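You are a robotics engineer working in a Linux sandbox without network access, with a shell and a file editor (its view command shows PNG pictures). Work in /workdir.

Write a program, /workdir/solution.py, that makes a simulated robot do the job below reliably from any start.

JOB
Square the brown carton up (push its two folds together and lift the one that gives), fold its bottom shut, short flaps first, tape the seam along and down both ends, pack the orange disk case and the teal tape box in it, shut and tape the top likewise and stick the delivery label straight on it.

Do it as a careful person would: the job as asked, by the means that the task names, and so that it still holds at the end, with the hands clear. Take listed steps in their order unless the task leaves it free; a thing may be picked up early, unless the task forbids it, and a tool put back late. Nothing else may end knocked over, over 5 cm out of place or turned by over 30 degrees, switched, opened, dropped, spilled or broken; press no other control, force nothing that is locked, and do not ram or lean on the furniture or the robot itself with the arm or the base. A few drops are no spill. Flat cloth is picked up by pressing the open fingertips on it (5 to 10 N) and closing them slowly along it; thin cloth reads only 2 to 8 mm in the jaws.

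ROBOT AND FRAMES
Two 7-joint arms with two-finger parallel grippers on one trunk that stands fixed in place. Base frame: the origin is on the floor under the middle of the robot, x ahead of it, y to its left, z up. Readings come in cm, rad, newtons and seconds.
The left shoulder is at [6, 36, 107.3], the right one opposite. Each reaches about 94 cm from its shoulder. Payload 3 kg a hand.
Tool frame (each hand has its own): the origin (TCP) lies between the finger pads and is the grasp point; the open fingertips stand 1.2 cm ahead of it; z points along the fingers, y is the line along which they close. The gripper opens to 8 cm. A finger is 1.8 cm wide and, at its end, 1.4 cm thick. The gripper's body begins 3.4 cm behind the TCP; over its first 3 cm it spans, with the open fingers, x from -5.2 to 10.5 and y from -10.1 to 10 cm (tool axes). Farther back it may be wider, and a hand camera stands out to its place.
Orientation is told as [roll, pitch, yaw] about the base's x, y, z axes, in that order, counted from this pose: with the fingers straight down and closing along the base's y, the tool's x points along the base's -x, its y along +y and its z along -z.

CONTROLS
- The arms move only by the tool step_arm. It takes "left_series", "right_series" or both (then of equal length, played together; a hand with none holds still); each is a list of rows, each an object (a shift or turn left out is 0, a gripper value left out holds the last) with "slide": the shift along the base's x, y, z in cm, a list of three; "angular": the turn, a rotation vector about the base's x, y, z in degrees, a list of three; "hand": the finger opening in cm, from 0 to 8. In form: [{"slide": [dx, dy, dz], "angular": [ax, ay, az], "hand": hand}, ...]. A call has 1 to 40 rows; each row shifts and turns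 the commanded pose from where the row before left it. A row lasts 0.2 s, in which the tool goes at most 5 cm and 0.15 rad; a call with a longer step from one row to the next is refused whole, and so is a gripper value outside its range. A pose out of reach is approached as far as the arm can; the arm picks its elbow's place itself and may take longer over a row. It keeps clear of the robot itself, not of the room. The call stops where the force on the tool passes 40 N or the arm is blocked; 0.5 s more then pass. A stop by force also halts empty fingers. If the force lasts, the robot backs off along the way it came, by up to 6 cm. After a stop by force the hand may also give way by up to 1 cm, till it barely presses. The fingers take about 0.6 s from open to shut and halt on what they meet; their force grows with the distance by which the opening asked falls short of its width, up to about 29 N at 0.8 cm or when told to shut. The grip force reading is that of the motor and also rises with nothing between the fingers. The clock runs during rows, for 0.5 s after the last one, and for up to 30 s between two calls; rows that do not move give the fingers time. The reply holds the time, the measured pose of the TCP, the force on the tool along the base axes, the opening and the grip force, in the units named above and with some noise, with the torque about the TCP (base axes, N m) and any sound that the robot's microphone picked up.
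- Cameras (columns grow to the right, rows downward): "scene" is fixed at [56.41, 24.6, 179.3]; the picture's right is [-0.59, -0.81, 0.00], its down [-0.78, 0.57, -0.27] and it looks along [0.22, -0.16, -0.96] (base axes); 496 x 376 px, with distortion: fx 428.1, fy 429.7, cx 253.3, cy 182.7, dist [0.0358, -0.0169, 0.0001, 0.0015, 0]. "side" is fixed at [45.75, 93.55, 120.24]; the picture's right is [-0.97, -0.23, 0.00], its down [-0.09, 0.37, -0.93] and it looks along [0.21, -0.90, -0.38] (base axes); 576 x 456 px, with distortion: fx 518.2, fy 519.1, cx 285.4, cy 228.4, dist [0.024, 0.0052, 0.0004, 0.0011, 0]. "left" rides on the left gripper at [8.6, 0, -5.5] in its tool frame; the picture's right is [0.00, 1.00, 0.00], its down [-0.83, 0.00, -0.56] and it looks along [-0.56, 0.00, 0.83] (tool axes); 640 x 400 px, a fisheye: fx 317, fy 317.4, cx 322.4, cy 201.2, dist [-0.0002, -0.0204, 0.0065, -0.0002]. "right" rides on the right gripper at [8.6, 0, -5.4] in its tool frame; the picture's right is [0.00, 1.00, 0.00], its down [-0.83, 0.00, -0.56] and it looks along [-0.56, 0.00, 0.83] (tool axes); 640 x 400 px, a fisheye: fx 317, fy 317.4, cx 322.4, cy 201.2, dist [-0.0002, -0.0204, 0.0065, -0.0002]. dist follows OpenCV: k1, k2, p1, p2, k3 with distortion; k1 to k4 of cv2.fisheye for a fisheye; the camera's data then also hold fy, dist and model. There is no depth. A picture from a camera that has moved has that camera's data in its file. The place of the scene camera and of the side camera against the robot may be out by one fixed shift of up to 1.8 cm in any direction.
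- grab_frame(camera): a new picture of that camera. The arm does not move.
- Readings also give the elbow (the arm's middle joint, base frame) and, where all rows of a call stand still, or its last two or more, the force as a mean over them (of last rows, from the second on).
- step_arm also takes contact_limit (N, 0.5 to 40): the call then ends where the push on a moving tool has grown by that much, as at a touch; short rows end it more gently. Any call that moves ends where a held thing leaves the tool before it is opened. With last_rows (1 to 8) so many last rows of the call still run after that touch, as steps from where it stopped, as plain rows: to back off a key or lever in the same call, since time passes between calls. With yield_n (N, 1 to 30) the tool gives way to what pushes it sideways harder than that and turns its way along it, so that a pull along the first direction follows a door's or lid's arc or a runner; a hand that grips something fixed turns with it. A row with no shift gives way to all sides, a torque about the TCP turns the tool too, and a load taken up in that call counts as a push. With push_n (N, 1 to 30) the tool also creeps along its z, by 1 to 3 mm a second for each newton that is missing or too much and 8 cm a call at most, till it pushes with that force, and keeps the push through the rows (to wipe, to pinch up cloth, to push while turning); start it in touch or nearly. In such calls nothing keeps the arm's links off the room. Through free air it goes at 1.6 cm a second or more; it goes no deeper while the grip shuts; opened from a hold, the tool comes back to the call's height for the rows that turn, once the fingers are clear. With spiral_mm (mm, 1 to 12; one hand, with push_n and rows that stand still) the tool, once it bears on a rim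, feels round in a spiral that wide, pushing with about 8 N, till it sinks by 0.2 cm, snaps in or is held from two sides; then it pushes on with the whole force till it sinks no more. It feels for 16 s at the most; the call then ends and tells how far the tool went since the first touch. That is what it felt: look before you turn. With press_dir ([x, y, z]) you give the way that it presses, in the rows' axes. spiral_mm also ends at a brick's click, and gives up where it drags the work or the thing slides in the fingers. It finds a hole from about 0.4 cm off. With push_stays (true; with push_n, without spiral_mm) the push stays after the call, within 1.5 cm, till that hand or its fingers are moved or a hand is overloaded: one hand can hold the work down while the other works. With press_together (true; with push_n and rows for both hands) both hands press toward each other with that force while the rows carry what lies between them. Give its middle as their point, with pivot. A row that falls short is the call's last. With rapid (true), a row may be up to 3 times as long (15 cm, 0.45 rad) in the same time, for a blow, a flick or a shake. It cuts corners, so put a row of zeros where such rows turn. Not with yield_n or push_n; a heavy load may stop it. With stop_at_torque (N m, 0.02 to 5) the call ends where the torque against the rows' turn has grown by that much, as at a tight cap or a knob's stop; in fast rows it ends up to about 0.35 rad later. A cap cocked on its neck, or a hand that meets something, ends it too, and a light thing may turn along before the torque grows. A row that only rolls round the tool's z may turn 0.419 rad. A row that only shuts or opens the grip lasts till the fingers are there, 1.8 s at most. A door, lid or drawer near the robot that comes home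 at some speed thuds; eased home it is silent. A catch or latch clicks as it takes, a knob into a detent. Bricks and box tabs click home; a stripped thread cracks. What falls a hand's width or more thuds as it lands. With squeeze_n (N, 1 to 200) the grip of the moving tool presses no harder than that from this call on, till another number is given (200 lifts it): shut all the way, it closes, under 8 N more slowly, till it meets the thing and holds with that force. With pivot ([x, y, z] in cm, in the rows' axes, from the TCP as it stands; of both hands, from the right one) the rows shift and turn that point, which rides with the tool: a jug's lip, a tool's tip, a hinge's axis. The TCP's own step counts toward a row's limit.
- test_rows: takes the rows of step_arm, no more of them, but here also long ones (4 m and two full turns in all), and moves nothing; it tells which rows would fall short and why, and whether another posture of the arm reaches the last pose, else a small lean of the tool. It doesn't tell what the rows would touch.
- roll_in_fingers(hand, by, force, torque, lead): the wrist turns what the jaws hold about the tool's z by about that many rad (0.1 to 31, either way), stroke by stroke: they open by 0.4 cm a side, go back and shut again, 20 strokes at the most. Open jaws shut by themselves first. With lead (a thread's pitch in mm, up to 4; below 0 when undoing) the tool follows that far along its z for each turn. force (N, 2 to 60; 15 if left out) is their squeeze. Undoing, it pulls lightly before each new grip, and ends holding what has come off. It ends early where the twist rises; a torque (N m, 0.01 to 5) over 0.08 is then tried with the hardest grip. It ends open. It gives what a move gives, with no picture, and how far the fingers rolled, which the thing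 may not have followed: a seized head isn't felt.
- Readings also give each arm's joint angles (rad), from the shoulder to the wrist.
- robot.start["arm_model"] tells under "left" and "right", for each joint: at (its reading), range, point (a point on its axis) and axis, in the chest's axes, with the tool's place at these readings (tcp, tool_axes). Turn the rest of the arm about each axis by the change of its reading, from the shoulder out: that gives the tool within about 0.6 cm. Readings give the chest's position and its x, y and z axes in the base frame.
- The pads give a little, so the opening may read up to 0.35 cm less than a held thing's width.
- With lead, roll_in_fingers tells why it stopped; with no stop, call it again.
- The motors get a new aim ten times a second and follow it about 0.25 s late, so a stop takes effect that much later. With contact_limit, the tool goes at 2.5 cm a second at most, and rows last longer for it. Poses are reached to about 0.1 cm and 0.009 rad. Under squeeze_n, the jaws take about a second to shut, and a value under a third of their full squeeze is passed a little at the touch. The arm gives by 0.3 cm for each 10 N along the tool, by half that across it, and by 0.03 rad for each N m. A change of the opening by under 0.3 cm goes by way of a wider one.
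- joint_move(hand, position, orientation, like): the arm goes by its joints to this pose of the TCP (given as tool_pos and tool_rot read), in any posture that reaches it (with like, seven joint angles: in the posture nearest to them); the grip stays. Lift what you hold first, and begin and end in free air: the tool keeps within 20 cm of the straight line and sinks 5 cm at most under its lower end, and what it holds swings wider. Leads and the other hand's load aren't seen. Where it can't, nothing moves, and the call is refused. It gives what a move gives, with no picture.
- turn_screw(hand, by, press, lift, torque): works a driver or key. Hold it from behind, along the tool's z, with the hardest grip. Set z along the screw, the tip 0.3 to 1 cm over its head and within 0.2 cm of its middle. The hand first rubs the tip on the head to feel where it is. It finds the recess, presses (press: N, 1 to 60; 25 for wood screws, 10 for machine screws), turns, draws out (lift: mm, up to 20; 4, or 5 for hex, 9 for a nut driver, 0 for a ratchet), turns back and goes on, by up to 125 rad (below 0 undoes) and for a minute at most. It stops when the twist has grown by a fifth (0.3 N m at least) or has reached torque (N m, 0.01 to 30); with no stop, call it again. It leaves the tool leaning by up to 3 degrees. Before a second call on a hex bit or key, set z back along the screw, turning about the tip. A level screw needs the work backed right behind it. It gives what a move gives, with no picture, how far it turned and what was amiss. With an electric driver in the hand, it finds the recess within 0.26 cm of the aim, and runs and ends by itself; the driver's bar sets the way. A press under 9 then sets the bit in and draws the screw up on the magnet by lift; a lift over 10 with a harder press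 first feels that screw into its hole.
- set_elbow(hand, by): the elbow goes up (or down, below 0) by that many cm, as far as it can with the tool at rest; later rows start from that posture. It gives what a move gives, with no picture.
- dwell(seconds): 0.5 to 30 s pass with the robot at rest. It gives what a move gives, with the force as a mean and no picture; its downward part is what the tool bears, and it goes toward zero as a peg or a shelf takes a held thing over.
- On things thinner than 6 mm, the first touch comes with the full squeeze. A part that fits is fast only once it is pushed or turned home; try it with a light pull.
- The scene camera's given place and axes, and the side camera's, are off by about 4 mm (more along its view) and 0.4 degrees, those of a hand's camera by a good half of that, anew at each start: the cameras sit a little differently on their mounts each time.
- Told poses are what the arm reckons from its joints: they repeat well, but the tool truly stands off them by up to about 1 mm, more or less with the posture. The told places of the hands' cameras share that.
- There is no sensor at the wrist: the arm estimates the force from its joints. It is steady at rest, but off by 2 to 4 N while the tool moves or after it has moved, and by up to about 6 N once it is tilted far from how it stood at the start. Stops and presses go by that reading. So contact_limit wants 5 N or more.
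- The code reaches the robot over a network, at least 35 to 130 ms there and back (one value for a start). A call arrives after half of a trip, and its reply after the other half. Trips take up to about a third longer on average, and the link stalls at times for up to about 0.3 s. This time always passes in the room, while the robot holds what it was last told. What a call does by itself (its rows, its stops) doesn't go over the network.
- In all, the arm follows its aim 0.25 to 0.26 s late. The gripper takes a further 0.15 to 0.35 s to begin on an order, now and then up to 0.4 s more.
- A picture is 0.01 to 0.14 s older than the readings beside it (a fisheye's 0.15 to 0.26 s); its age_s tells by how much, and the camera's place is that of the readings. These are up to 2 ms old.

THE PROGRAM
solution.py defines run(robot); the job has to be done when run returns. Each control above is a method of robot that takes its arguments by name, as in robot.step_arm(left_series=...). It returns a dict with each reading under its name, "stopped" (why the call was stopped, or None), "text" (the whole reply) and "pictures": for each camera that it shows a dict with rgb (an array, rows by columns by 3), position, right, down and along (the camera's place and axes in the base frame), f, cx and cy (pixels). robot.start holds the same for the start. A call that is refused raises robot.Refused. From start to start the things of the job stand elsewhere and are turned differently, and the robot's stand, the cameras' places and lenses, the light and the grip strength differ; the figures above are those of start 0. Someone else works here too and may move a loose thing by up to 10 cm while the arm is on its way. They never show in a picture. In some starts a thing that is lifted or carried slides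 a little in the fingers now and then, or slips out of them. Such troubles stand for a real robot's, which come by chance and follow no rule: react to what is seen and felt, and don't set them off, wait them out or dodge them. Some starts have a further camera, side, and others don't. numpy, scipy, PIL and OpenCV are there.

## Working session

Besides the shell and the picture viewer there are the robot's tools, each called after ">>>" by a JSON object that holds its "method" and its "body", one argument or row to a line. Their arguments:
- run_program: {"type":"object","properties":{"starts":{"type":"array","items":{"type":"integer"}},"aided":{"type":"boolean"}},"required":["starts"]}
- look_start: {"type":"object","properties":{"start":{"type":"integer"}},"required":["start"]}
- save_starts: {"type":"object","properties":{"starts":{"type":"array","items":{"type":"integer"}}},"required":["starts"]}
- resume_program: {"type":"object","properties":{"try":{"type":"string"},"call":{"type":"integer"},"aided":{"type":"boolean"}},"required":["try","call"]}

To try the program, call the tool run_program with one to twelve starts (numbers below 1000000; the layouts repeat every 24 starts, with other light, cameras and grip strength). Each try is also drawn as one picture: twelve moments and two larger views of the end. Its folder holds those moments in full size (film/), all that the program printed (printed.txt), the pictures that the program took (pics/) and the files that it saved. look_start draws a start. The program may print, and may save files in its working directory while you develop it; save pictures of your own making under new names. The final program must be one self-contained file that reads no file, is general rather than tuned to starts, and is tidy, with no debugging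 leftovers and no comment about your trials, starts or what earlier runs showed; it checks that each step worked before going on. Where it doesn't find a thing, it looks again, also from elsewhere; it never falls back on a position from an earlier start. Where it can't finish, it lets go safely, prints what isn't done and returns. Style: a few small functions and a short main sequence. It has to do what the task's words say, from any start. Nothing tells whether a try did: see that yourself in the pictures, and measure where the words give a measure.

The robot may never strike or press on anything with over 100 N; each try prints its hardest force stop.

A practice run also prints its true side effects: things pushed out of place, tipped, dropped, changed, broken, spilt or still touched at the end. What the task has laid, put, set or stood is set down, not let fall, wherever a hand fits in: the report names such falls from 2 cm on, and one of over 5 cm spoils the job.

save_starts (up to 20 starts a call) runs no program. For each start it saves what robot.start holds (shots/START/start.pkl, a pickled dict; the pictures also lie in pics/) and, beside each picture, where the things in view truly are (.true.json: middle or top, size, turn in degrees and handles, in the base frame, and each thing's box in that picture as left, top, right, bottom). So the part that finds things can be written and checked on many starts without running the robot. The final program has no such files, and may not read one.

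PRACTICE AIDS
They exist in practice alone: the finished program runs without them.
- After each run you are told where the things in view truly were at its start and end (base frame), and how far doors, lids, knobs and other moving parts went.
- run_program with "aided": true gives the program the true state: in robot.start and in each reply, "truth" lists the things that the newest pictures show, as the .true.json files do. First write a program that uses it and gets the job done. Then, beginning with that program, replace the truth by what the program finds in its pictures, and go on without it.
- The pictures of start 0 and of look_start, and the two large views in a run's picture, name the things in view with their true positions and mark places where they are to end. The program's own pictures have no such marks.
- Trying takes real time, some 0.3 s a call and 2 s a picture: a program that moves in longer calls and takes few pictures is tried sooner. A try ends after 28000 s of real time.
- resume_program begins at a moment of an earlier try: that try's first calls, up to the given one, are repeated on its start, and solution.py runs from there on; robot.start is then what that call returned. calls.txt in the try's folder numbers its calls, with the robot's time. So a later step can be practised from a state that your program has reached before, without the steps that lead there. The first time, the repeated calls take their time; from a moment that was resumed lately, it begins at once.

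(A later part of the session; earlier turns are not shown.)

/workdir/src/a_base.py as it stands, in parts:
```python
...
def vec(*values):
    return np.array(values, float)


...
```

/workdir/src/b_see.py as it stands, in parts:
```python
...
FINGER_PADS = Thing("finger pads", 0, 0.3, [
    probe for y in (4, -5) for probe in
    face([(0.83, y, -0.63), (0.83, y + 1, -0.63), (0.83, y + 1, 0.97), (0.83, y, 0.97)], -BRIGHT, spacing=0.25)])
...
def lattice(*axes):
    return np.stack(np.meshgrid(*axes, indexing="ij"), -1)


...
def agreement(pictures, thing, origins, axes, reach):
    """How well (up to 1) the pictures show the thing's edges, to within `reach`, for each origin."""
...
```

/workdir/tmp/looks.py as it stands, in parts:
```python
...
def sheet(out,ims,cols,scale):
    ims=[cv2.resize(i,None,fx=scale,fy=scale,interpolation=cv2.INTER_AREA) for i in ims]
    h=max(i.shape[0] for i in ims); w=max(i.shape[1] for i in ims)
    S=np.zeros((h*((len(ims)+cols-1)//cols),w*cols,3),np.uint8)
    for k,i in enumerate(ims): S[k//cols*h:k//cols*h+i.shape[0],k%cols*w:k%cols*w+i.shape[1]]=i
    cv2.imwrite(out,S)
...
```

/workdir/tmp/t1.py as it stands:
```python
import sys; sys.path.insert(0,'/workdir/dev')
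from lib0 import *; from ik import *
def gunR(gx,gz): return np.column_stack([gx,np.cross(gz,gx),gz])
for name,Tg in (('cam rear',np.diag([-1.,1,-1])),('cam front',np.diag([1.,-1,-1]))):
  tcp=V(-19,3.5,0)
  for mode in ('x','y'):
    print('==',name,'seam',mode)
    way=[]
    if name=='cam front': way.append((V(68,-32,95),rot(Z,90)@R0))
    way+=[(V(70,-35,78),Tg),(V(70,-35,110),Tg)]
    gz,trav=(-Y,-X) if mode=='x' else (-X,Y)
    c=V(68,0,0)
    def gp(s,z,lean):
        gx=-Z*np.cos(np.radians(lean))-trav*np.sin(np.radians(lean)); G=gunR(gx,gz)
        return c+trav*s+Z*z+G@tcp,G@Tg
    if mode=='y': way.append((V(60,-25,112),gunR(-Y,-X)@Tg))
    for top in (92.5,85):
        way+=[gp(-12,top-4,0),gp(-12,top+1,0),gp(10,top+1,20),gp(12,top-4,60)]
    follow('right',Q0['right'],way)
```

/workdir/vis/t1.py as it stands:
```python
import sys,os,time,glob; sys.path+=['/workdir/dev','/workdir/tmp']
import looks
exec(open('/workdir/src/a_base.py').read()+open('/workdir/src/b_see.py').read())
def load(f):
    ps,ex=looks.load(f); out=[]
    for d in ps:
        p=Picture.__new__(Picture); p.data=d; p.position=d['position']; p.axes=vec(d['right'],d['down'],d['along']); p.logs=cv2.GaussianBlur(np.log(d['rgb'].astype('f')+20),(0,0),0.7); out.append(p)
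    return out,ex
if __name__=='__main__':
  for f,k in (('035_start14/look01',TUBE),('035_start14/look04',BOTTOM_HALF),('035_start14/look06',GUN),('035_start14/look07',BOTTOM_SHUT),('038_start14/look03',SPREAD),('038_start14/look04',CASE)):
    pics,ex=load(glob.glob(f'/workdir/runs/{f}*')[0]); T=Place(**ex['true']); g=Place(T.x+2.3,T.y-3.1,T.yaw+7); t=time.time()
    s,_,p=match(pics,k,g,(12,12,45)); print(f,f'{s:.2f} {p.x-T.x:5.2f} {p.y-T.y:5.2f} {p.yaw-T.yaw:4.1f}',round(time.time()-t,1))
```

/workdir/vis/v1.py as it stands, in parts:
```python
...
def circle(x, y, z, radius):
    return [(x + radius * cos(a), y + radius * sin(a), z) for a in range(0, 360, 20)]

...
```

View /workdir/tmp/o.png

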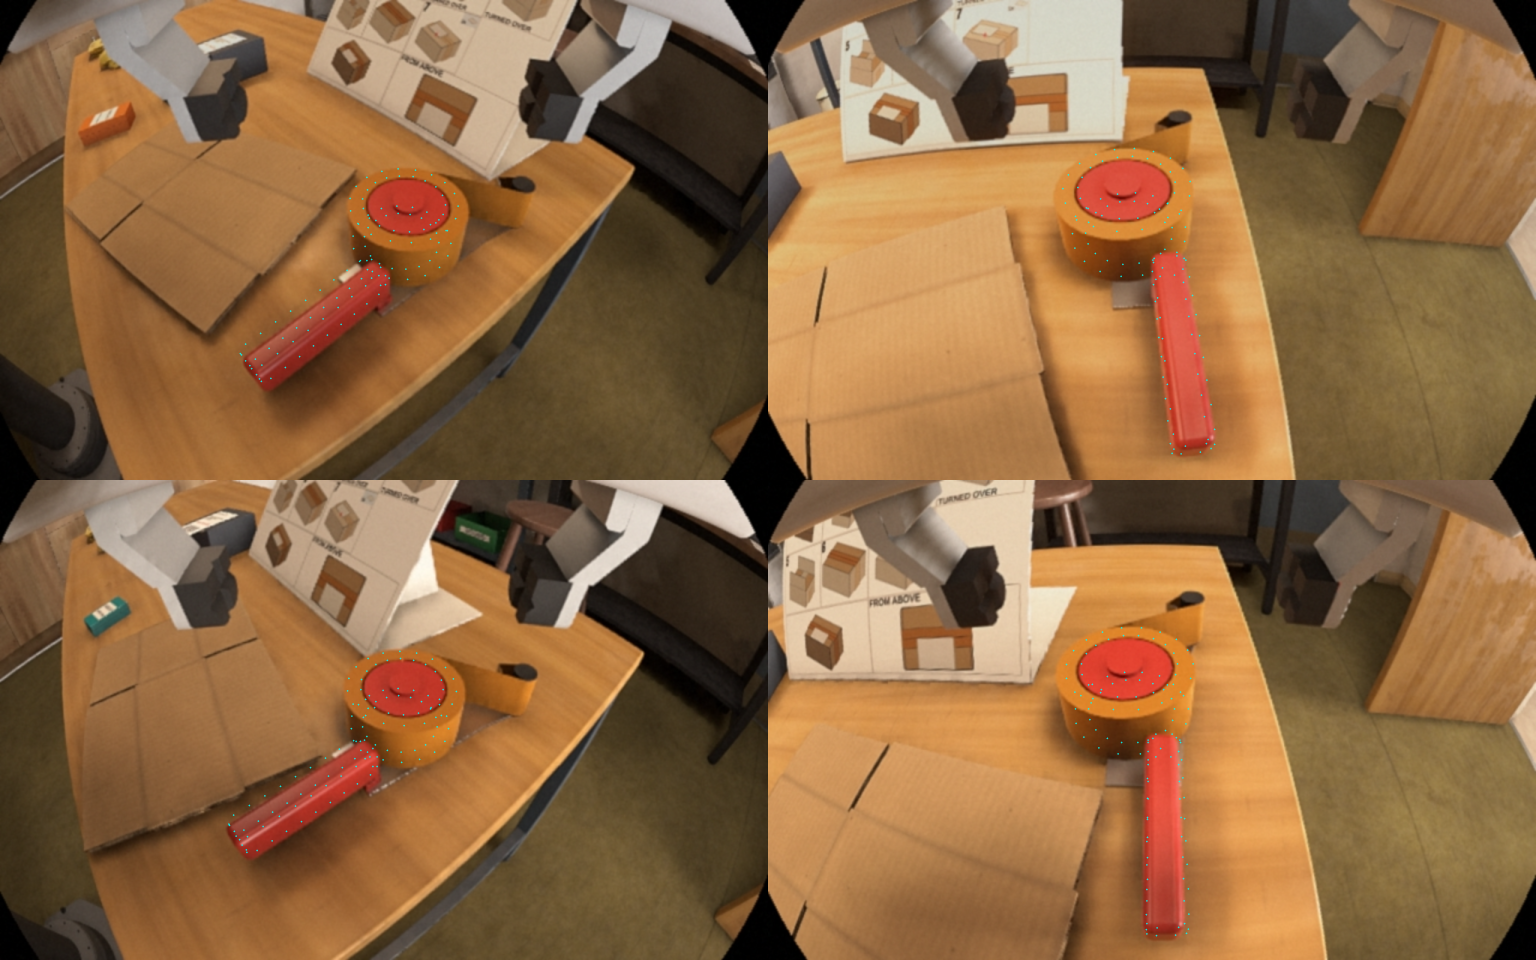

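```bash
cd /workdir; cat > vis/mount.py <<'E'
import sys,pickle,glob,numpy as np
for d in sys.argv[1:]:
    O={'left':[],'right':[]}
    for f in sorted(glob.glob(d+'/look*.pkl'),key=lambda f:int(f.split('look')[-1].split('_')[0])):
        for p in pickle.load(open(f,'rb'))[0]:
            O[p['cam']].append(((np.array(p['position'])-p['told'])@p['tool'][1],f.split('look')[-1][:-4]))
    for h,v in O.items():
        a=np.array([x[0] for x in v]); m=np.median(a,0); e=np.linalg.norm(a-m,axis=1)
        print(d[5:],h[0],len(a),np.round(m,2),f'mad {np.median(e):.2f} p90 {np.percentile(e,90):.2f}',' '.join(f'{v[i][1]}:{e[i]:.1f}'+('z' if not a[i].any() else '') for i in np.where(e>0.3)[0])[:150])
E
python3 vis/mount.py runs/051_start* runs/048_start4[0-7]
```

```text
051_start48 l 37 [-0.33 -0.1   0.08] mad 0.05 p90 0.11 25_CASE:0.4z 40_LABEL:1.1
051_start48 r 26 [ 0.24 -0.   -0.07] mad 0.04 p90 0.08 
051_start49 l 37 [-0.14 -0.12  0.08] mad 0.04 p90 0.07 42_LABEL:1.0
051_start49 r 30 [ 0.08  0.22 -0.36] mad 0.05 p90 0.12 
051_start50 l 36 [-0.08  0.27  0.17] mad 0.05 p90 0.08 
051_start50 r 26 [0.19 0.03 0.1 ] mad 0.06 p90 0.88 02_GUN:1.0 09_FLAT:1.0 16_GUN:1.0 17_GUN:0.8 36_GUN:0.8
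051_start51 l 58 [-0.1   0.17 -0.15] mad 0.04 p90 0.07 65_LABEL:1.2
051_start51 r 44 [-0.16  0.07  0.16] mad 0.06 p90 0.14 02_GUN:1.0 27_GUN:0.8 30_GUN:1.0 61_GUN:1.1
051_start52 l 40 [-0.27  0.13  0.77] mad 0.05 p90 0.15 25_CASE:0.8z 31_TAPE_BOX:0.9
051_start52 r 28 [ 0.04  0.01 -0.1 ] mad 0.03 p90 0.10 
051_start53 l 40 [ 0.22 -0.18 -0.23] mad 0.05 p90 0.10 29_CASE:0.4z 34_TAPE_BOX:0.4z 43_LABEL:1.1
051_start53 r 28 [0.16 0.02 0.31] mad 0.03 p90 0.06 
051_start54 l 20 [-0.31 -0.3   0.34] mad 0.06 p90 0.08 
051_start54 r 29 [ 0.2  -0.   -0.15] mad 0.06 p90 0.09 
051_start55 l 37 [ 0.03 -0.02 -0.32] mad 0.04 p90 0.07 26_CASE:0.3z
051_start55 r 26 [-0.34 -0.2   0.01] mad 0.13 p90 1.01 02_GUN:1.0 10_FLAT:0.8 11_FLAT:0.4z 13_STOOD:0.4z 14_BOTTOM_HALF:0.4z 16_BOTTOM_AJAR:0.9 17_GUN:1.0 19_BOTTOM_SHUT:1.0 20_OPEN:0.8 21_SPREAD:0.4z 34_T
051_start56 l 36 [-0.06 -0.09  0.04] mad 0.04 p90 0.08 39_LABEL:0.9
051_start56 r 26 [ 0.24 -0.14  0.17] mad 0.03 p90 0.06 
051_start57 l 36 [ 0.16  0.01 -0.19] mad 0.04 p90 0.09 39_LABEL:0.7
051_start57 r 26 [ 0.01 -0.    0.14] mad 0.05 p90 0.10 
051_start58 l 47 [ 0.27 -0.03 -0.25] mad 0.06 p90 0.37 06_TAPE_BOX:1.3 27_TAPE_BOX:1.6 28_TAPE_BOX:1.6 30_CASE:0.4z 34_TAPE_BOX:1.6 37_CASE:0.4z 43_TAPE_BOX:0.4z
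051_start58 r 42 [ 0.28 -0.3  -0.37] mad 0.05 p90 0.16 12_STOOD:0.6z 13_BOTTOM_HALF:0.6z 16_GUN:0.4
051_start59 l 36 [-0.04 -0.5   0.  ] mad 0.05 p90 0.08 25_CASE:0.5z
051_start59 r 26 [ 0.63  0.15 -0.09] mad 0.04 p90 0.17 
048_start40 l 36 [ 0.08  0.1  -0.01] mad 0.06 p90 0.09 39_LABEL:1.0
048_start40 r 26 [ 0.27 -0.17 -0.25] mad 0.47 p90 0.55 01_FLAT:0.5 02_GUN:0.5 09_FLAT:0.3 10_FLAT:0.3 11_TUBE:0.3 12_STOOD:0.4 13_BOTTOM_HALF:0.5 14_BOTTOM_HALF:0.5 15_BOTTOM_AJAR:0.5 16_GUN:0.5 17_GUN:0.6
048_start41 l 36 [-0.08 -0.03 -0.16] mad 0.06 p90 0.09 39_LABEL:1.2
048_start41 r 26 [ 0.11 -0.19  0.02] mad 0.04 p90 0.07 
048_start42 l 40 [-0.08  0.08  0.1 ] mad 0.04 p90 0.07 25_CASE:0.8
048_start42 r 28 [-0.19  0.05 -0.05] mad 0.16 p90 1.00 02_GUN:1.0 11_TUBE:0.9 12_STOOD:1.0 15_BOTTOM_AJAR:1.0 16_GUN:1.0 20_SPREAD:0.9 36_GUN:1.0 41_TOP_SHUT:0.9 44_TOP_SHUT:1.0 45_STUCK_LABEL:0.9
048_start44 l 39 [0.2  0.01 0.04] mad 0.06 p90 0.13 06_CASE:1.6 23_CASE:1.5
048_start44 r 28 [0.2  0.12 0.07] mad 0.03 p90 0.08 
048_start45 l 39 [-0.26 -0.14  0.21] mad 0.06 p90 0.10 25_CASE:0.4z 31_TAPE_BOX:0.4z
048_start45 r 31 [ 0.18 -0.38 -0.43] mad 0.05 p90 1.16 01_FLAT:1.1 02_GUN:1.2 09_FLAT:1.0 16_GUN:1.1 17_GUN:1.2 36_GUN:1.2 37_GUN:1.2 40_GUN:1.1 41_GUN:1.2 46_STUCK_LABEL:0.9
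048_start46 l 37 [-0.16  0.17  0.26] mad 0.05 p90 0.07 25_CASE:0.3z
048_start46 r 26 [-0.17 -0.03 -0.49] mad 0.04 p90 0.39 09_FLAT:1.0 11_TUBE:1.0 36_GUN:0.5z
048_start47 l 38 [-0.15  0.13  0.1 ] mad 0.07 p90 0.11 44_LABEL:1.1
048_start47 r 32 [-0.32  0.18  0.12] mad 0.04 p90 0.09 
```

```bash
cd /workdir; cat > vis/mount2.py <<'E'
import sys; sys.path+=['/workdir/vis']
from t1 import *
from multiprocessing import Pool
def fit(p):
    tcp,axes,_=p.data['tool']; seen=tcp; p.position=vec(*p.data['told'])
    for step, reach in ((0.15, 0.2), (0.04, 0.1), (0.015, 0.06)):
        origins = seen + step * lattice(*[range(-5, 6)] * 3).reshape(-1, 3)
        scores = agreement([p], FINGER_PADS, origins, axes, reach); seen = origins[np.argmax(scores)]
    return (tcp-seen)@axes,scores.max()
def one(d):
    O={'left':[],'right':[]}; S={}; out=[]
    for f in sorted(glob.glob(d+'/look*.pkl'),key=lambda f:int(f.split('look')[-1].split('_')[0])):
        for p in load(f)[0]:
            h=p.data['cam']; old=(p.position-p.data['told'])@p.data['tool'][1]
            if len(O[h])>=16: continue
            S[h]=S.get(h,0)+p.logs; p.logs=S[h]/(len(O[h])+1); O[h].append((*fit(p),old))
    for h,v in O.items():
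        m=v[-1][0]; out.append(f"{d[5:]} {h[0]} {np.round(m,2)} s{v[0][1]:.2f}/{v[-1][1]:.2f} new "+''.join(str(min(9,int(np.linalg.norm(a-m)*10))) for a,_,_ in v)+' old '+''.join(str(min(9,int(np.linalg.norm(o-m)*10))) for _,_,o in v))
        cv2.imwrite(f'tmp/mean_{d[5:]}_{h[0]}.png',np.clip(np.exp(S[h]/len(v))-20,0,255).astype('u1')[::-1,::-1,::-1])
    return '\n'.join(out)
if __name__=='__main__':
    for l in Pool(2).map(one,sys.argv[1:]): print(l)
E
python3 vis/mount2.py runs/051_start5[01258] runs/048_start4[02456]
```

```text
051_start50 l [-0.03  0.25  0.15] s0.46/0.52 new 0011011000000000 old 0111010000000000
051_start50 r [0.18 0.03 0.15] s0.44/0.34 new 0000000000009000 old 0909202200908000
051_start51 l [-0.1   0.18 -0.12] s0.46/0.47 new 0000000000000000 old 0000000000000000
051_start51 r [-0.16  0.05  0.19] s0.42/0.40 new 0000000000001000 old 0901010000001080
051_start52 l [-0.3   0.15  0.79] s0.46/0.54 new 0010010000000000 old 0010110000000000
051_start52 r [ 0.04  0.01 -0.1 ] s0.41/0.41 new 0000000000000000 old 0000000000011000
051_start55 l [ 0.04  0.02 -0.35] s0.48/0.53 new 0000000000000000 old 0000000000000000
051_start55 r [-0.39 -0.21  0.06] s0.45/0.39 new 0000000000000000 old 0908404409900984
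051_start58 l [ 0.32 -0.04 -0.29] s0.44/0.49 new 0000000000000000 old 0010900101000000
051_start58 r [ 0.21 -0.31 -0.37] s0.42/0.39 new 1000000000000000 old 1000015500400100
048_start40 l [ 0.06  0.06 -0.05] s0.46/0.50 new 1111111000000000 old 1111111000000000
048_start40 r [ 0.05 -0.03 -0.08] s0.44/0.38 new 1010000000001000 old 1010000877012057
048_start42 l [-0.09  0.14  0.09] s0.44/0.50 new 1111000000000000 old 1110000000000100
048_start42 r [-0.24  0.06 -0.02] s0.43/0.40 new 1000000000000000 old 1910099209911009
048_start44 l [ 0.23 -0.    0.01] s0.45/0.50 new 0000000000000000 old 0000900000000000
048_start44 r [0.19 0.14 0.08] s0.42/0.48 new 0000000000000000 old 0000000000000000
048_start45 l [-0.26 -0.14  0.18] s0.45/0.52 new 0000000000000000 old 0000010000000000
048_start45 r [ 0.24 -0.41 -0.45] s0.43/0.32 new 9999999990999990 old 9099000010199000
048_start46 l [-0.19  0.19  0.25] s0.45/0.50 new 0000000000000000 old 0000000000000000
048_start46 r [-0.21 -0.04 -0.51] s0.44/0.37 new 1010000000010000 old 1019090000022000
```

```bash
cd /workdir; python3 - <<'E'
import sys; sys.path+=['/workdir/vis']
from t1 import *
ims=[]
def crop(im,p,off,tag):
    tcp,axes,_=p.data['tool']; P=np.array([tcp-axes@off+axes@q[0] for q in FINGER_PADS.probes]); r=(P-p.data['told'])@p.axes.T
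    x,y,z=r.T; rad=np.hypot(x,y); a=np.arctan2(rad,z); sc=a*np.polyval([*p.data['dist'][::-1],1],a*a)/rad
    im=np.clip(im.astype('f')**0.6*11,0,255).astype('u1'); im=cv2.resize(im,None,fx=3,fy=3,interpolation=cv2.INTER_CUBIC)
    for u,v in zip(p.data['cx']+p.data['f']*x*sc,p.data['cy']+p.data['fy']*y*sc): cv2.circle(im,(int(3*u+1),int(3*v+1)),1,(0,255,0),-1)
    im=np.hstack([im[780:1140,390:720],im[780:1140,1200:1530]]); cv2.putText(im,tag,(3,20),0,.6,(0,0,255),2); return im
for d,f in(('048_start45','look01_FLAT'),('051_start55','look02_GUN'),('051_start52','look02_GUN')):
    p=[q for q in load(f'runs/{d}/{f}.pkl')[0] if q.data['cam']=='right'][0]
    off=(p.position-p.data['told'])@p.data['tool'][1]
    ims.append(crop(p.data['rgb'][...,::-1],p,off,d+' single'))
    ims.append(crop(cv2.imread(f'tmp/mean_{d}_r.png')[::-1,::-1],p,{'048_start45':vec(.24,-.41,-.45),'051_start55':vec(-.39,-.21,.06),'051_start52':vec(.04,.01,-.1)}[d],'mean'))
looks.sheet('tmp/o.png',ims,2,1)
E
```

```text
(no output)
```

View /workdir/tmp/o.png

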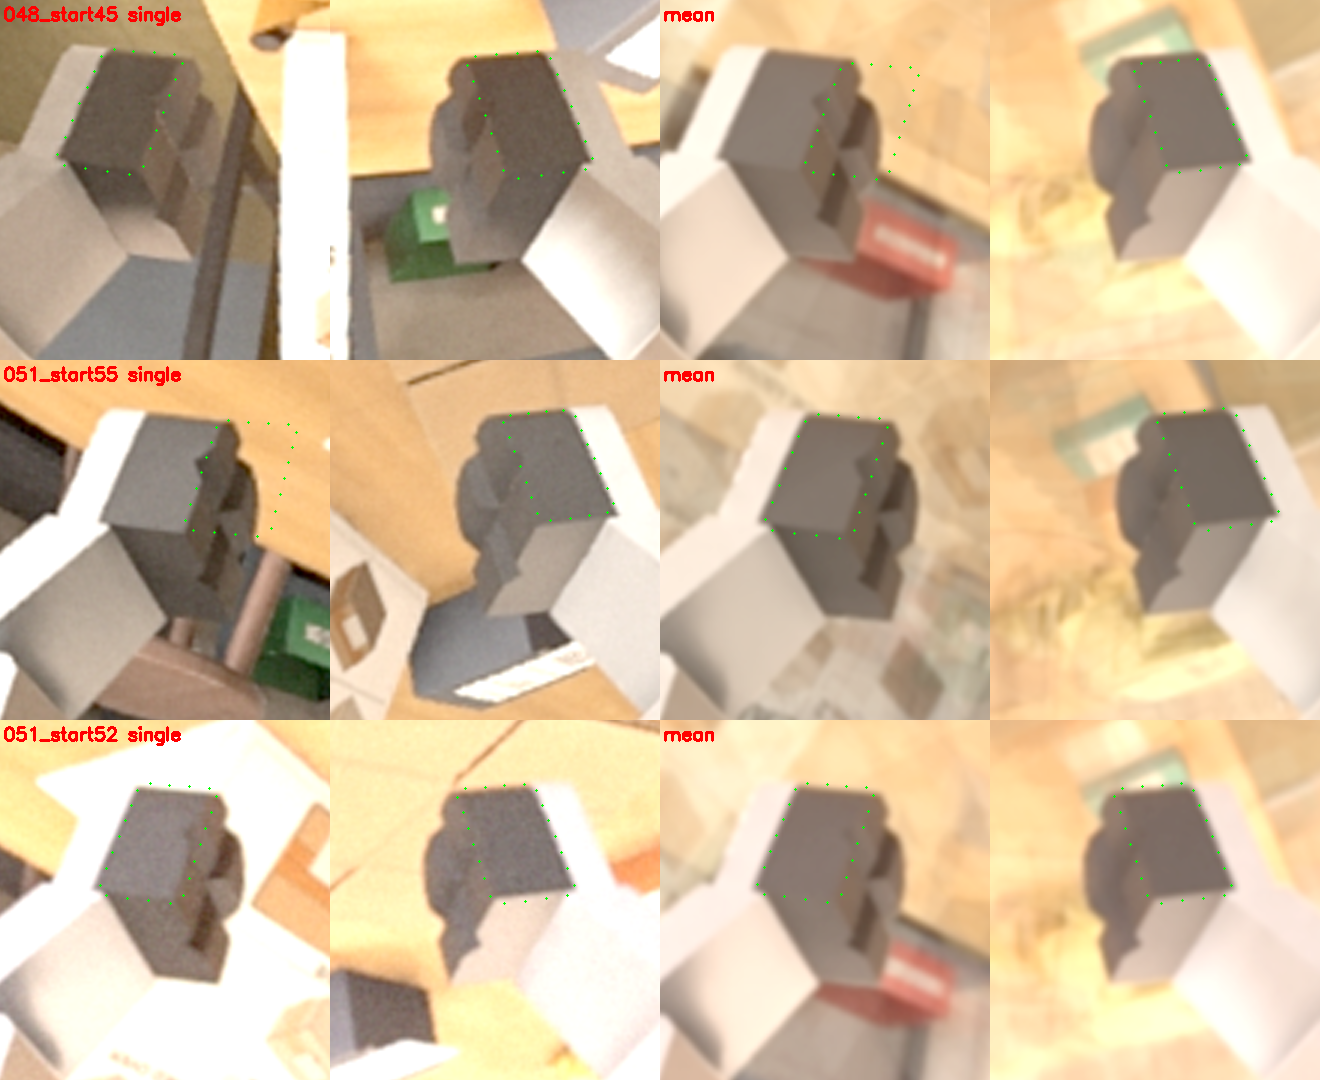

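```bash
cd /workdir; ls; wc -l src/*.py; cat src/a_base.py
```

```text
build.sh
dev
ex
pics
runs
shots
solution.py
src
start0
tmp
vis
  178 src/a_base.py
  292 src/b_see.py
  292 src/c_steps.py
  191 src/d_main.py
  102 src/z_dev.py
 1055 total
"""Make up, tape, pack and label a carton with two arms.

Lengths are in cm and angles in degrees. A side is +1 (left) or -1 (right).
"""
from contextlib import suppress
from dataclasses import dataclass

import cv2
import numpy as np
from scipy.ndimage import maximum_filter
from scipy.spatial.transform import Rotation

LEFT, RIGHT = 1, -1
NAMES = {LEFT: "left", RIGHT: "right"}
X, Y, Z = np.eye(3)
TABLE = 75.0
DOWN = np.diag([-1.0, 1.0, -1.0])

# Points of the shut fingertips in the tool frame: the middle and the two edges.
TIP, TIP_CAMERA_SIDE, TIP_FAR_SIDE = np.array([[0, 0, 1.2], [0.9, 0, 1.2], [-0.9, 0, 1.2]])


class Failed(Exception):
    """A step did not do what it should."""


# ---------------------------------------------------------------- geometry

def vec(*values):
    return np.array(values, float)


def sin(angle):
    return np.sin(np.radians(angle))


def cos(angle):
    return np.cos(np.radians(angle))


def rot(axis, angle):
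    return Rotation.from_rotvec(axis * np.radians(angle)).as_matrix()


def wrap(angle, period):
    return (angle + period / 2) % period - period / 2


def hand(twist=0, left=0, ahead=0):
    """Fingers down, twisted about the vertical, then swung to point to the left and ahead."""
    return rot(Y, -ahead) @ rot(X, left) @ rot(Z, twist) @ DOWN


@dataclass
class Place:
    """A spot on the table with a turn about the vertical."""
    x: float
    y: float
    yaw: float = 0.0

    def point(self, offset):
        return vec(self.x, self.y, TABLE) + rot(Z, self.yaw) @ offset

    def pose(self, offset, axes, opening=None, tip=np.zeros(3)):
        """The waypoint that puts the tool's point `tip` at `offset`, all told in this place's frame."""
        return self.point(offset - axes @ tip), rot(Z, self.yaw) @ axes, opening

    def near(self, other, shift, turn):
        return np.hypot(self.x - other.x, self.y - other.y) < shift and abs(self.yaw - other.yaw) < turn

    def toward(self, other, share):
        return Place(*((1 - share) * a + share * b for a, b in zip(vars(self).values(), vars(other).values())))


def swing_twist(side, axes):
    """An orientation as three angles (rad) that can be blended without winding the wrist past its stop."""
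    normal = np.cross(-Z, axes[:, 2])
    swing = normal * np.arctan2(np.linalg.norm(normal), -axes[2, 2]) / max(np.linalg.norm(normal), 1e-12)
    rest = Rotation.from_rotvec(-swing).as_matrix() @ axes @ DOWN
    middle = np.radians(-40 * side)
    return vec(*swing[:2], wrap(np.arctan2(rest[1, 0], rest[0, 0]) - middle, 2 * np.pi) + middle)


def blend(side, start, end, count):
    """`count` even steps from one waypoint to the next."""
    a, b = swing_twist(side, start[1]), swing_twist(side, end[1])
    for share in np.arange(1, count + 1) / count:
        angles = a + (b - a) * share
        turn = Rotation.from_rotvec(angles * [1, 1, 0]) * Rotation.from_rotvec(angles * Z)
        yield start[0] + (end[0] - start[0]) * share, turn.as_matrix() @ DOWN, end[2]


def row(start, end):
    turn = Rotation.from_matrix(end[1] @ start[1].T).as_rotvec(degrees=True)
    grip = {} if end[2] is None else {"hand": float(end[2])}
    return {"slide": (end[0] - start[0]).tolist(), "angular": turn.tolist(), **grip}


# ---------------------------------------------------------------- motion

class Arms:
    """Moves the hands through waypoints: (position, axes, opening or None)."""

    def __init__(self, robot):
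        self.robot, self.readings, self.heard = robot, robot.start, ""
        self.aim = {side: self.measured(side) for side in NAMES}
        self.homes = {}  # for each hand that holds something, the pose in which it can let go

    def read(self, side, name):
        return np.array(self.readings[f"{NAMES[side]}_{name}"], float)

    def measured(self, side):
        axes = Rotation.from_euler("xyz", self.read(side, "tool_rot")).as_matrix() @ DOWN
        return self.read(side, "tool_pos"), axes, None

    def call(self, name, **arguments):
        reply = getattr(self.robot, name)(**arguments)
        self.readings = {**self.readings, **reply}
        self.heard += f" {reply.get('heard') or ''}"
        return reply

    def shifted(self, side, shift, opening=None):
        return self.aim[side][0] + shift, self.aim[side][1], opening

    def follow(self, ways, step=4.0, turn=7.0, **options):
        """Play {side: waypoints} in rows of at most `step` and `turn`; tell whether a touch ended it."""
        paths = {side: [self.aim[side]] for side in ways}
        for ends in zip(*ways.values()):
            count = 1
            for side, end in zip(ways, ends):
                probe = [paths[side][-1], *blend(side, paths[side][-1], end, 6)]
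                for piece in map(row, probe, probe[1:]):
                    size = max(np.linalg.norm(piece["slide"]) / step, np.linalg.norm(piece["angular"]) / turn)
                    count = max(count, int(np.ceil(6 * size - 1e-3)))
            for side, end in zip(ways, ends):
                paths[side] += blend(side, paths[side][-1], end, count)
        for first in range(0, len(paths[side]) - 1, 40):
            parts = {side: path[first:first + 41] for side, path in paths.items()}
            series = {f"{NAMES[side]}_series": list(map(row, part, part[1:])) for side, part in parts.items()}
            stopped = self.call("step_arm", **series, **options)["stopped"]
            astray = any(np.linalg.norm(self.measured(side)[0] - part[-1][0]) > 2 for side, part in parts.items())
            self.aim.update({side: part[-1] for side, part in parts.items()})
            if stopped or astray:
                self.aim = {side: self.measured(side) for side in NAMES}
            if stopped and "contact_limit" in options:
                return True
            if stopped or astray:
                raise Failed(stopped or "a hand fell short of its pose")
        return False

    def move(self, side, *waypoints, **options):
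        return self.follow({side: waypoints}, **options)

    def both(self, pose, *steps, **options):
        """Move both hands through pose(side, *step)."""
        return self.follow({side: [pose(side, *step) for step in steps] for side in NAMES}, **options)

    def settle(self, *sides):
        """Let hands that touch nothing come to rest, and reckon on from where they are."""
        self.call("dwell", seconds=0.5)
        self.aim.update({side: self.measured(side) for side in sides})

    def grip(self, side, force):
        """Shut the fingers, and tell the width of what they hold."""
        self.move(side, self.shifted(side, 0, 0), squeeze_n=force)
        return self.read(side, "opening")

    def release(self, side, opening):
        self.homes.pop(side, None)
        self.move(side, self.shifted(side, 0, opening))

    def holds(self, side):
        return side in self.homes and self.read(side, "opening") > 0.15


def make_room(arms, side, place):
    """Take one hand aside so that the other can work at the place."""
    arms.move(side, Place(52, side * max(30, side * place.y + 32)).pose(Z * 34, hand()))
```

```bash
cd /workdir; cat src/b_see.py
```

```text
# ---------------------------------------------------------------- what things look like

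# How the logarithms of red, green and blue change across an edge, going into a thing.
PLAIN, BRIGHT, CARD, ORANGE = vec((0, 0, 0), (1, 1, 1), (-8, -4, 12), (8, -8, 0))
TEAL, RED, AMBER = vec((-4, 2, 2), (3, -6, 3), (3, 1, -4))


def face(corners, outline, ridge=None, spacing=1.5):
    """Probes along the edges of a face (corners anticlockwise), or along a thin line (two corners).

    An edge has the contrast `ridge` where the next face is in view too, and `outline` where it is not.
    """
    corners, solid = vec(*corners), len(corners) > 2
    normal = np.cross(corners[1] - corners[0], corners[2] - corners[1]) if solid else Z
    probes = []
    for a, b in zip(corners, np.roll(corners, -1, 0)):
        count = int(np.ceil(np.linalg.norm(b - a) / spacing))
        probes += [(a + (b - a) * (k + 0.5) / count, b - a, normal, outline, outline if ridge is None else ridge,
                    [solid] * 3) for k in range(count)]
    return probes


def rectangle(x, y, z):
    """Corners of a level rectangle; x and y are each a range or a half width."""
    (x0, x1), (y0, y1) = (span if np.ndim(span) else (-span, span) for span in (x, y))
    return [(x0, y0, z), (x1, y0, z), (x1, y1, z), (x0, y1, z)]


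def block(x, y, bottom, top, outline, ridge=PLAIN, spacing=1.5):
    low, high = rectangle(x, y, bottom), rectangle(x, y, top)
    walls = (face([low[k - 1], low[k], high[k], high[k - 1]], outline, PLAIN, spacing) for k in range(4))
    return sum(walls, face(high, outline, ridge, spacing))


def flat_carton():
    probes = face([(-12.3, -18, 1.1), (12.3, -18, 1.1), (12.3, 3, 1.1), (12.1, 17.9, 0.55), (-12.1, 17.9, 0.55),
                   (-12.3, 3, 1.1)], CARD)
    for end in (1, -1):
        probes += face([(5 * end, 2.7, 1.05), (12 * end, 2.7, 1.05)], -3 * BRIGHT, spacing=1)
        probes += face([(4.8 * end, 2, 1.1), (4.8 * end, -17, 1.1)], -6 * BRIGHT, spacing=3)
        probes += face([(4.4 * end, 4, 1), (4.4 * end, 17, 0.6)], -6 * BRIGHT, spacing=3)
    return probes


def carton_faces(top, short, long, skew):
    """The walls and upper flaps of a standing carton that is `top` high when shut, the flaps folded by these angles."""
    faces = [rectangle(10.6, 2.4, top)] if long == 90 else []
    for turn in (0, 90, 180, 270):
        away, half, hinge, angle = (10.8, 7.75, top - 0.6, short) if turn % 180 else (7.8, 10.6, top - 0.2, long)
        profile = [(away, 0), *[(away, hinge)] * (angle != 0), (away - 7.6 * sin(angle), hinge + 7.6 * cos(angle))]
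        faces += [vec((-half, *a), (half, *a), (half, *b), (-half, *b)) @ rot(Z, turn)
                  for a, b in zip(profile, profile[1:])]
    return vec(*faces) @ vec(X, Y + X * sin(skew), Z)


@dataclass(eq=False)
class Thing:
    """A thing is seen where its probes score at least `least`. One with `faces` may hide parts of itself."""
    name: str
    height: float
    least: float
    probes: list
    faces: np.ndarray = None


def carton(top, short, long, skew=0, lying=False):
    faces = carton_faces(top, short, long, skew)
    if lying:
        faces = (faces - 12.4 * Z) @ vec(Y, Z, X) + 7.85 * Z
    return Thing("carton", top, 0.38, sum((face(corners, PLAIN) for corners in faces), []), faces)


def moved(thing, height, axes=np.eye(3)):
    """The thing turned about its origin, then raised."""
    probes = [(axes @ point + height * Z, axes @ along, axes @ normal, *rest)
              for point, along, normal, *rest in thing.probes]
    return Thing(thing.name, thing.height + height, thing.least, probes)


def tape_gun():
    """The gun about the axis of its handle: the handle, the roll and its hub, each from above and from below."""
    probes = block((-10.6, 2.3), 1.1, -1.3, 1.3, RED) + face(rectangle((-10.6, 2.3), 1.1, -1.3)[::-1], RED, PLAIN)
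    for up in (1, -1):
        for radius, *contrasts in ((3.8, RED), (5, AMBER, PLAIN)):
            rim = [(8.3 + radius * cos(a), 2.6 + radius * sin(a) * up, 2.55 * up) for a in range(0, 360, 20)]
            probes += face(rim, *contrasts, spacing=2)
    return Thing("tape gun", 0, 0.3, probes)


CARD_THICKNESS = 0.35
FLAT = Thing("carton", 1.1, 0.17, flat_carton())
TUBE, STOOD = carton(17.4, 0, 0, lying=True), carton(17.4, 0, 0)
BOTTOM_HALF, BOTTOM_AJAR, BOTTOM_SHUT = (carton(17.4, 97, long, 2.6) for long in (0, 49, 90))
OPEN, SPREAD = carton(10, 0, 0, -2.6), carton(10, -23, -49, -2.6)
TOP_HALF, TOP_AJAR, TOP_SHUT = (carton(10, 97, long, -2.6) for long in (-49, 46, 90))
CASE = Thing("orange disk case", 3.4, 0.27,
             block(2.75, 5.25, 0, 3.4, ORANGE, BRIGHT) + face(rectangle(2.35, 2.6, 3.4), (-3, 0, 3), spacing=1))
TAPE_BOX = Thing("teal tape box", 2.4, 0.35,
                 block(2.8, 4, 0, 2.4, TEAL, BRIGHT) + face(rectangle(2.4, 2, 2.4), (4, 0, 0), spacing=1))
LABEL = Thing("delivery label", 7.5, 0.25,
              block((-3.3, 8.3), 6, 0, 7.4, (-3, -3, 3), spacing=3) + face(rectangle(5.7, 3.8, 7.5), BRIGHT, spacing=1))
GUN, *FALLEN_GUNS = (moved(tape_gun(), height, rot(Y, -slope) @ rot(X, roll))
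                     for roll, slope, height in ((0, 0, 2.9), (90, 7.5, 2.5), (180, 0, 2.9), (270, 19, 4.5)))
STUCK_LABEL = Thing("label on the carton", 10, 0.25, face(rectangle(5.7, 3.8, 10), BRIGHT, spacing=1))
FINGER_PADS = Thing("finger pads", 0, 0.3, [
    probe for y in (4, -5) for probe in
    face([(0.83, y, -0.63), (0.83, y + 1, -0.63), (0.83, y + 1, 0.97), (0.83, y, 0.97)], -BRIGHT, spacing=0.25)])


# ---------------------------------------------------------------- seeing

def lattice(*axes):
    return np.stack(np.meshgrid(*axes, indexing="ij"), -1)


def dot(a, b):
    return np.einsum("...k,...k->...", a, b)


class Picture:
    """A hand camera's picture. The open fingers in it tell how the camera sits on its mount."""

    def __init__(self, arms, side):
        self.data = arms.call("grab_frame", camera=NAMES[side])["pictures"][NAMES[side]]
        self.position = vec(*self.data["position"])
        self.axes = vec(self.data["right"], self.data["down"], self.data["along"])
        self.logs = cv2.GaussianBlur(np.log(self.data["rgb"].astype("f") + 20), (0, 0), 0.7)
        tcp, axes, _ = arms.measured(side)
        seen = tcp
        for step, reach in ((0.15, 0.2), (0.04, 0.1), (0.015, 0.06)):
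            origins = seen + step * lattice(*[range(-5, 6)] * 3).reshape(-1, 3)
            scores = agreement([self], FINGER_PADS, origins, axes, reach)
            seen = origins[np.argmax(scores)]
        if scores.max() > FINGER_PADS.least:
            self.position += tcp - seen

    def colours(self, rays):
        """The logarithms of the colours seen along rays that are told in the camera's axes."""
        x, y, z = np.moveaxis(rays, -1, 0)
        radius = np.hypot(x, y) + 1e-6
        angle = np.arctan2(radius, z)
        scale = angle * np.polyval(np.float32([*self.data["dist"][::-1], 1]), angle * angle) / radius
        column, line = self.data["cx"] + self.data["f"] * x * scale, self.data["cy"] + self.data["fy"] * y * scale
        return cv2.remap(self.logs, column.astype("f"), line.astype("f"), cv2.INTER_LINEAR, None, cv2.BORDER_REPLICATE)


def hidden(points, faces, eye):
    """Which of the points lie behind one of the faces."""
    spans = np.broadcast_arrays(faces[:, 1] - faces[:, 0], faces[:, 3] - faces[:, 0], (eye - points)[:, None])
    u, v, depth = np.moveaxis(dot(np.linalg.inv(np.stack(spans, -1)), (eye - faces[:, 0])[:, None]), -1, 0)
    return ((abs(u - 0.5) < 0.5) & (abs(v - 0.5) < 0.5) & (depth < 0.992)).any(1)


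def agreement(pictures, thing, origins, axes, reach):
    """How well (up to 1) the pictures show the thing's edges, to within `reach`, for each origin."""
    total = count = 0
    for picture in pictures:
        probes = np.float32(thing.probes)[::2 if reach >= 1 else 1]
        if thing.faces is not None:
            probes = probes[~hidden(probes[:, 0], thing.faces, (picture.position - origins.mean(0)) @ axes)]
        point, along, normal, outline, ridge, solid = np.moveaxis(probes, 1, 0)
        turn = (picture.axes @ axes).T.astype("f")
        rays = ((origins - picture.position) @ picture.axes.T).astype("f")[:, None] + point @ turn
        across = np.cross(along @ turn, rays)
        across *= reach / np.sqrt(dot(across, across))[..., None]
        step = picture.colours(rays + across * solid) - picture.colours(rays - across)
        if thing.faces is not None:
            value, count = 6 * np.sqrt(dot(step, step)), count + len(probes)
        else:
            on_outline = dot(rays, np.cross(normal, along) @ turn) < 0
            contrast = np.where(on_outline[..., None], outline, ridge) * (dot(rays, normal @ turn) < 0)[..., None]
            value, count = dot(step, contrast), count + contrast.any(2).sum(1)
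        total += (value / (1 + abs(value))).sum(1)
    return total / count


def best_places(pictures, thing, middle, spans, steps, reach):
    """The best few (score, place) on a grid of x, y and yaw."""
    xs, ys, yaws = (value + step * np.arange(-round(span / step), round(span / step) + 1)
                    for value, span, step in zip(vars(middle).values(), spans, steps))
    origins = lattice(xs, ys, TABLE).reshape(-1, 3)
    scores = vec(*[agreement(pictures, thing, origins, rot(Z, yaw), reach) for yaw in yaws])
    scores = scores.reshape(len(yaws), len(xs), len(ys))
    peaks = sorted(np.argwhere(scores == maximum_filter(scores, 3)), key=lambda peak: -scores[tuple(peak)])
    return [(scores[k, i, j], Place(xs[i], ys[j], yaws[k])) for k, i, j in peaks[:5]]


def match(pictures, thing, guess, spans):
    """The (score, thing, place) that fits the pictures best within `spans` of x, y and yaw from the guess."""
    unit, found = vec(1, 1, 60 / max(np.hypot(*probe[0][:2]) for probe in thing.probes)), []
    for _, place in best_places(pictures, thing, guess, spans, 1.2 * unit, 1):
        for step, count, reach in ((0.4, 4, 0.5), (0.17, 2, 0.3), (0.06, 2, 0.25)):
            score, place = best_places(pictures, thing, place, count * step * unit, step * unit, reach)[0]
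        found.append((score, thing, place))
    return best(found)


def best(matches):
    return max(matches, key=lambda result: result[0])


def table_edge(picture):
    """The x at which the dark floor gives way to the bright table."""
    xs = np.arange(44, 64, 0.2)
    points = lattice(xs, np.arange(40), TABLE)[:, :, 0]
    red = np.median(picture.colours((points - picture.position) @ picture.axes.T)[..., 0], 1)
    return xs[2 + np.argmax(red[4:] - red[:-4])]


def take_pictures(arms, spot, *views):
    """Look at a spot with one hand or both; a view is (side, twist, height)."""
    ways = {}
    for side, twist, height in views:
        pose = Place(spot.x, spot.y, twist).pose(vec(3 - 0.6 * height, 0, height), hand(0, 0, 8), 8)
        ways[side] = [arms.shifted(side, Z * np.clip(pose[0][2] - arms.aim[side][0][2], 0, 8)), pose]
    with suppress(Failed):
        arms.follow(ways)
    arms.settle(*ways)
    return [Picture(arms, side) for side in ways]


def look(arms, thing, spot):
    if thing.name == "carton":
        return take_pictures(arms, spot, (LEFT, -54, 34), (RIGHT, 54, 34))
    make_room(arms, LEFT if thing is GUN else RIGHT, spot)
    if thing is GUN:
        spot = Place(*spot.point(vec(4, 1, 0))[:2])
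        return take_pictures(arms, spot, (RIGHT, 50, 24)) + take_pictures(arms, spot, (RIGHT, 0, 20))
    return take_pictures(arms, spot, (LEFT, -20, 28) if thing is LABEL else (LEFT, 0, 22))


def last_look(arms, side, thing, place):
    """Make sure from close by that nobody has moved the thing since it was found."""
    arms.settle(side)
    score, _, seen = match([Picture(arms, side)], thing, place, (12, 12, 0))
    if score < thing.least / 2 or not seen.near(place, 1.5, 10):
        raise Failed(f"the {thing.name} has moved")


def tape_runs_down(arms, box, top, side):
    """Whether tape shows down the near end (to the left hand) or the far end (to the right hand)."""
    def pose(height):
        if side == LEFT:
            return box.pose(vec(-15, 0, top + height), hand(), 8)
        return box.pose(vec(12, -4, top + height), hand(150, 0, 20), 8)

    make_room(arms, -side, box)
    arms.move(side, pose(14), pose(5))
    arms.settle(side)
    picture = Picture(arms, side)
    arms.move(side, pose(14))
    wall = lattice(-10.85 * side, np.arange(-6, 6.1, 0.5), top - np.arange(1, 3.3, 0.2))[0]
    colours = picture.colours((wall @ rot(Z, box.yaw).T + box.point(0 * Z) - picture.position) @ picture.axes.T)
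    hue = colours[..., 0] - colours[..., 2]
    return min(abs(np.median(hue[9:16], 0) - np.median(hue[[0, 1, 2, -3, -2, -1]], 0))) > 0.1


def lies_inside(arms, item, box, floor):
    """Whether the item is seen in the open carton, on its bottom or on what is `floor` high there."""
    make_room(arms, RIGHT, box)
    pictures = take_pictures(arms, Place(box.x + 7, box.y), (LEFT, 0, 24))
    return any(match(pictures, moved(item, height), box, (8, 5, 90))[0] > item.least
               for height in (floor, CARD_THICKNESS))


def overview(arms, aside=0):
    """Pictures of the whole table from both hands."""
    arms.follow({side: [Place(46, 27 * side - 4 + aside).pose(Z * 38, hand(0, 0, 8), 8)] for side in NAMES})
    arms.settle(*NAMES)
    return [Picture(arms, side) for side in NAMES]


def search(pictures, thing):
    return match(pictures, thing, Place(75, -2), (25, 64, 60 if thing in (FLAT, GUN, LABEL) else 90))


def find(arms, *guesses):
    """Tell which of the (thing, place) guesses is true, and just where. If none is, search the table anew."""
    for aside in (0, -12, 12, 0, 0):
        pictures = look(arms, *guesses[0])
        matches = [match(pictures, *guess, (12, 12, 45)) for guess in guesses]
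        score, thing, place = matches[0] if matches[0][0] > best(matches)[0] - 0.04 else best(matches)
        if score < thing.least:
            pictures = overview(arms, aside)
            guesses = [best(search(pictures, thing) for thing, _ in guesses)[1:], *guesses[1:]]
        elif not place.near(guesses[0][1], 6, 360):
            guesses = [(thing, place)]
        else:
            return thing, place
    raise Failed(f"the {thing.name} is not to be seen")
```

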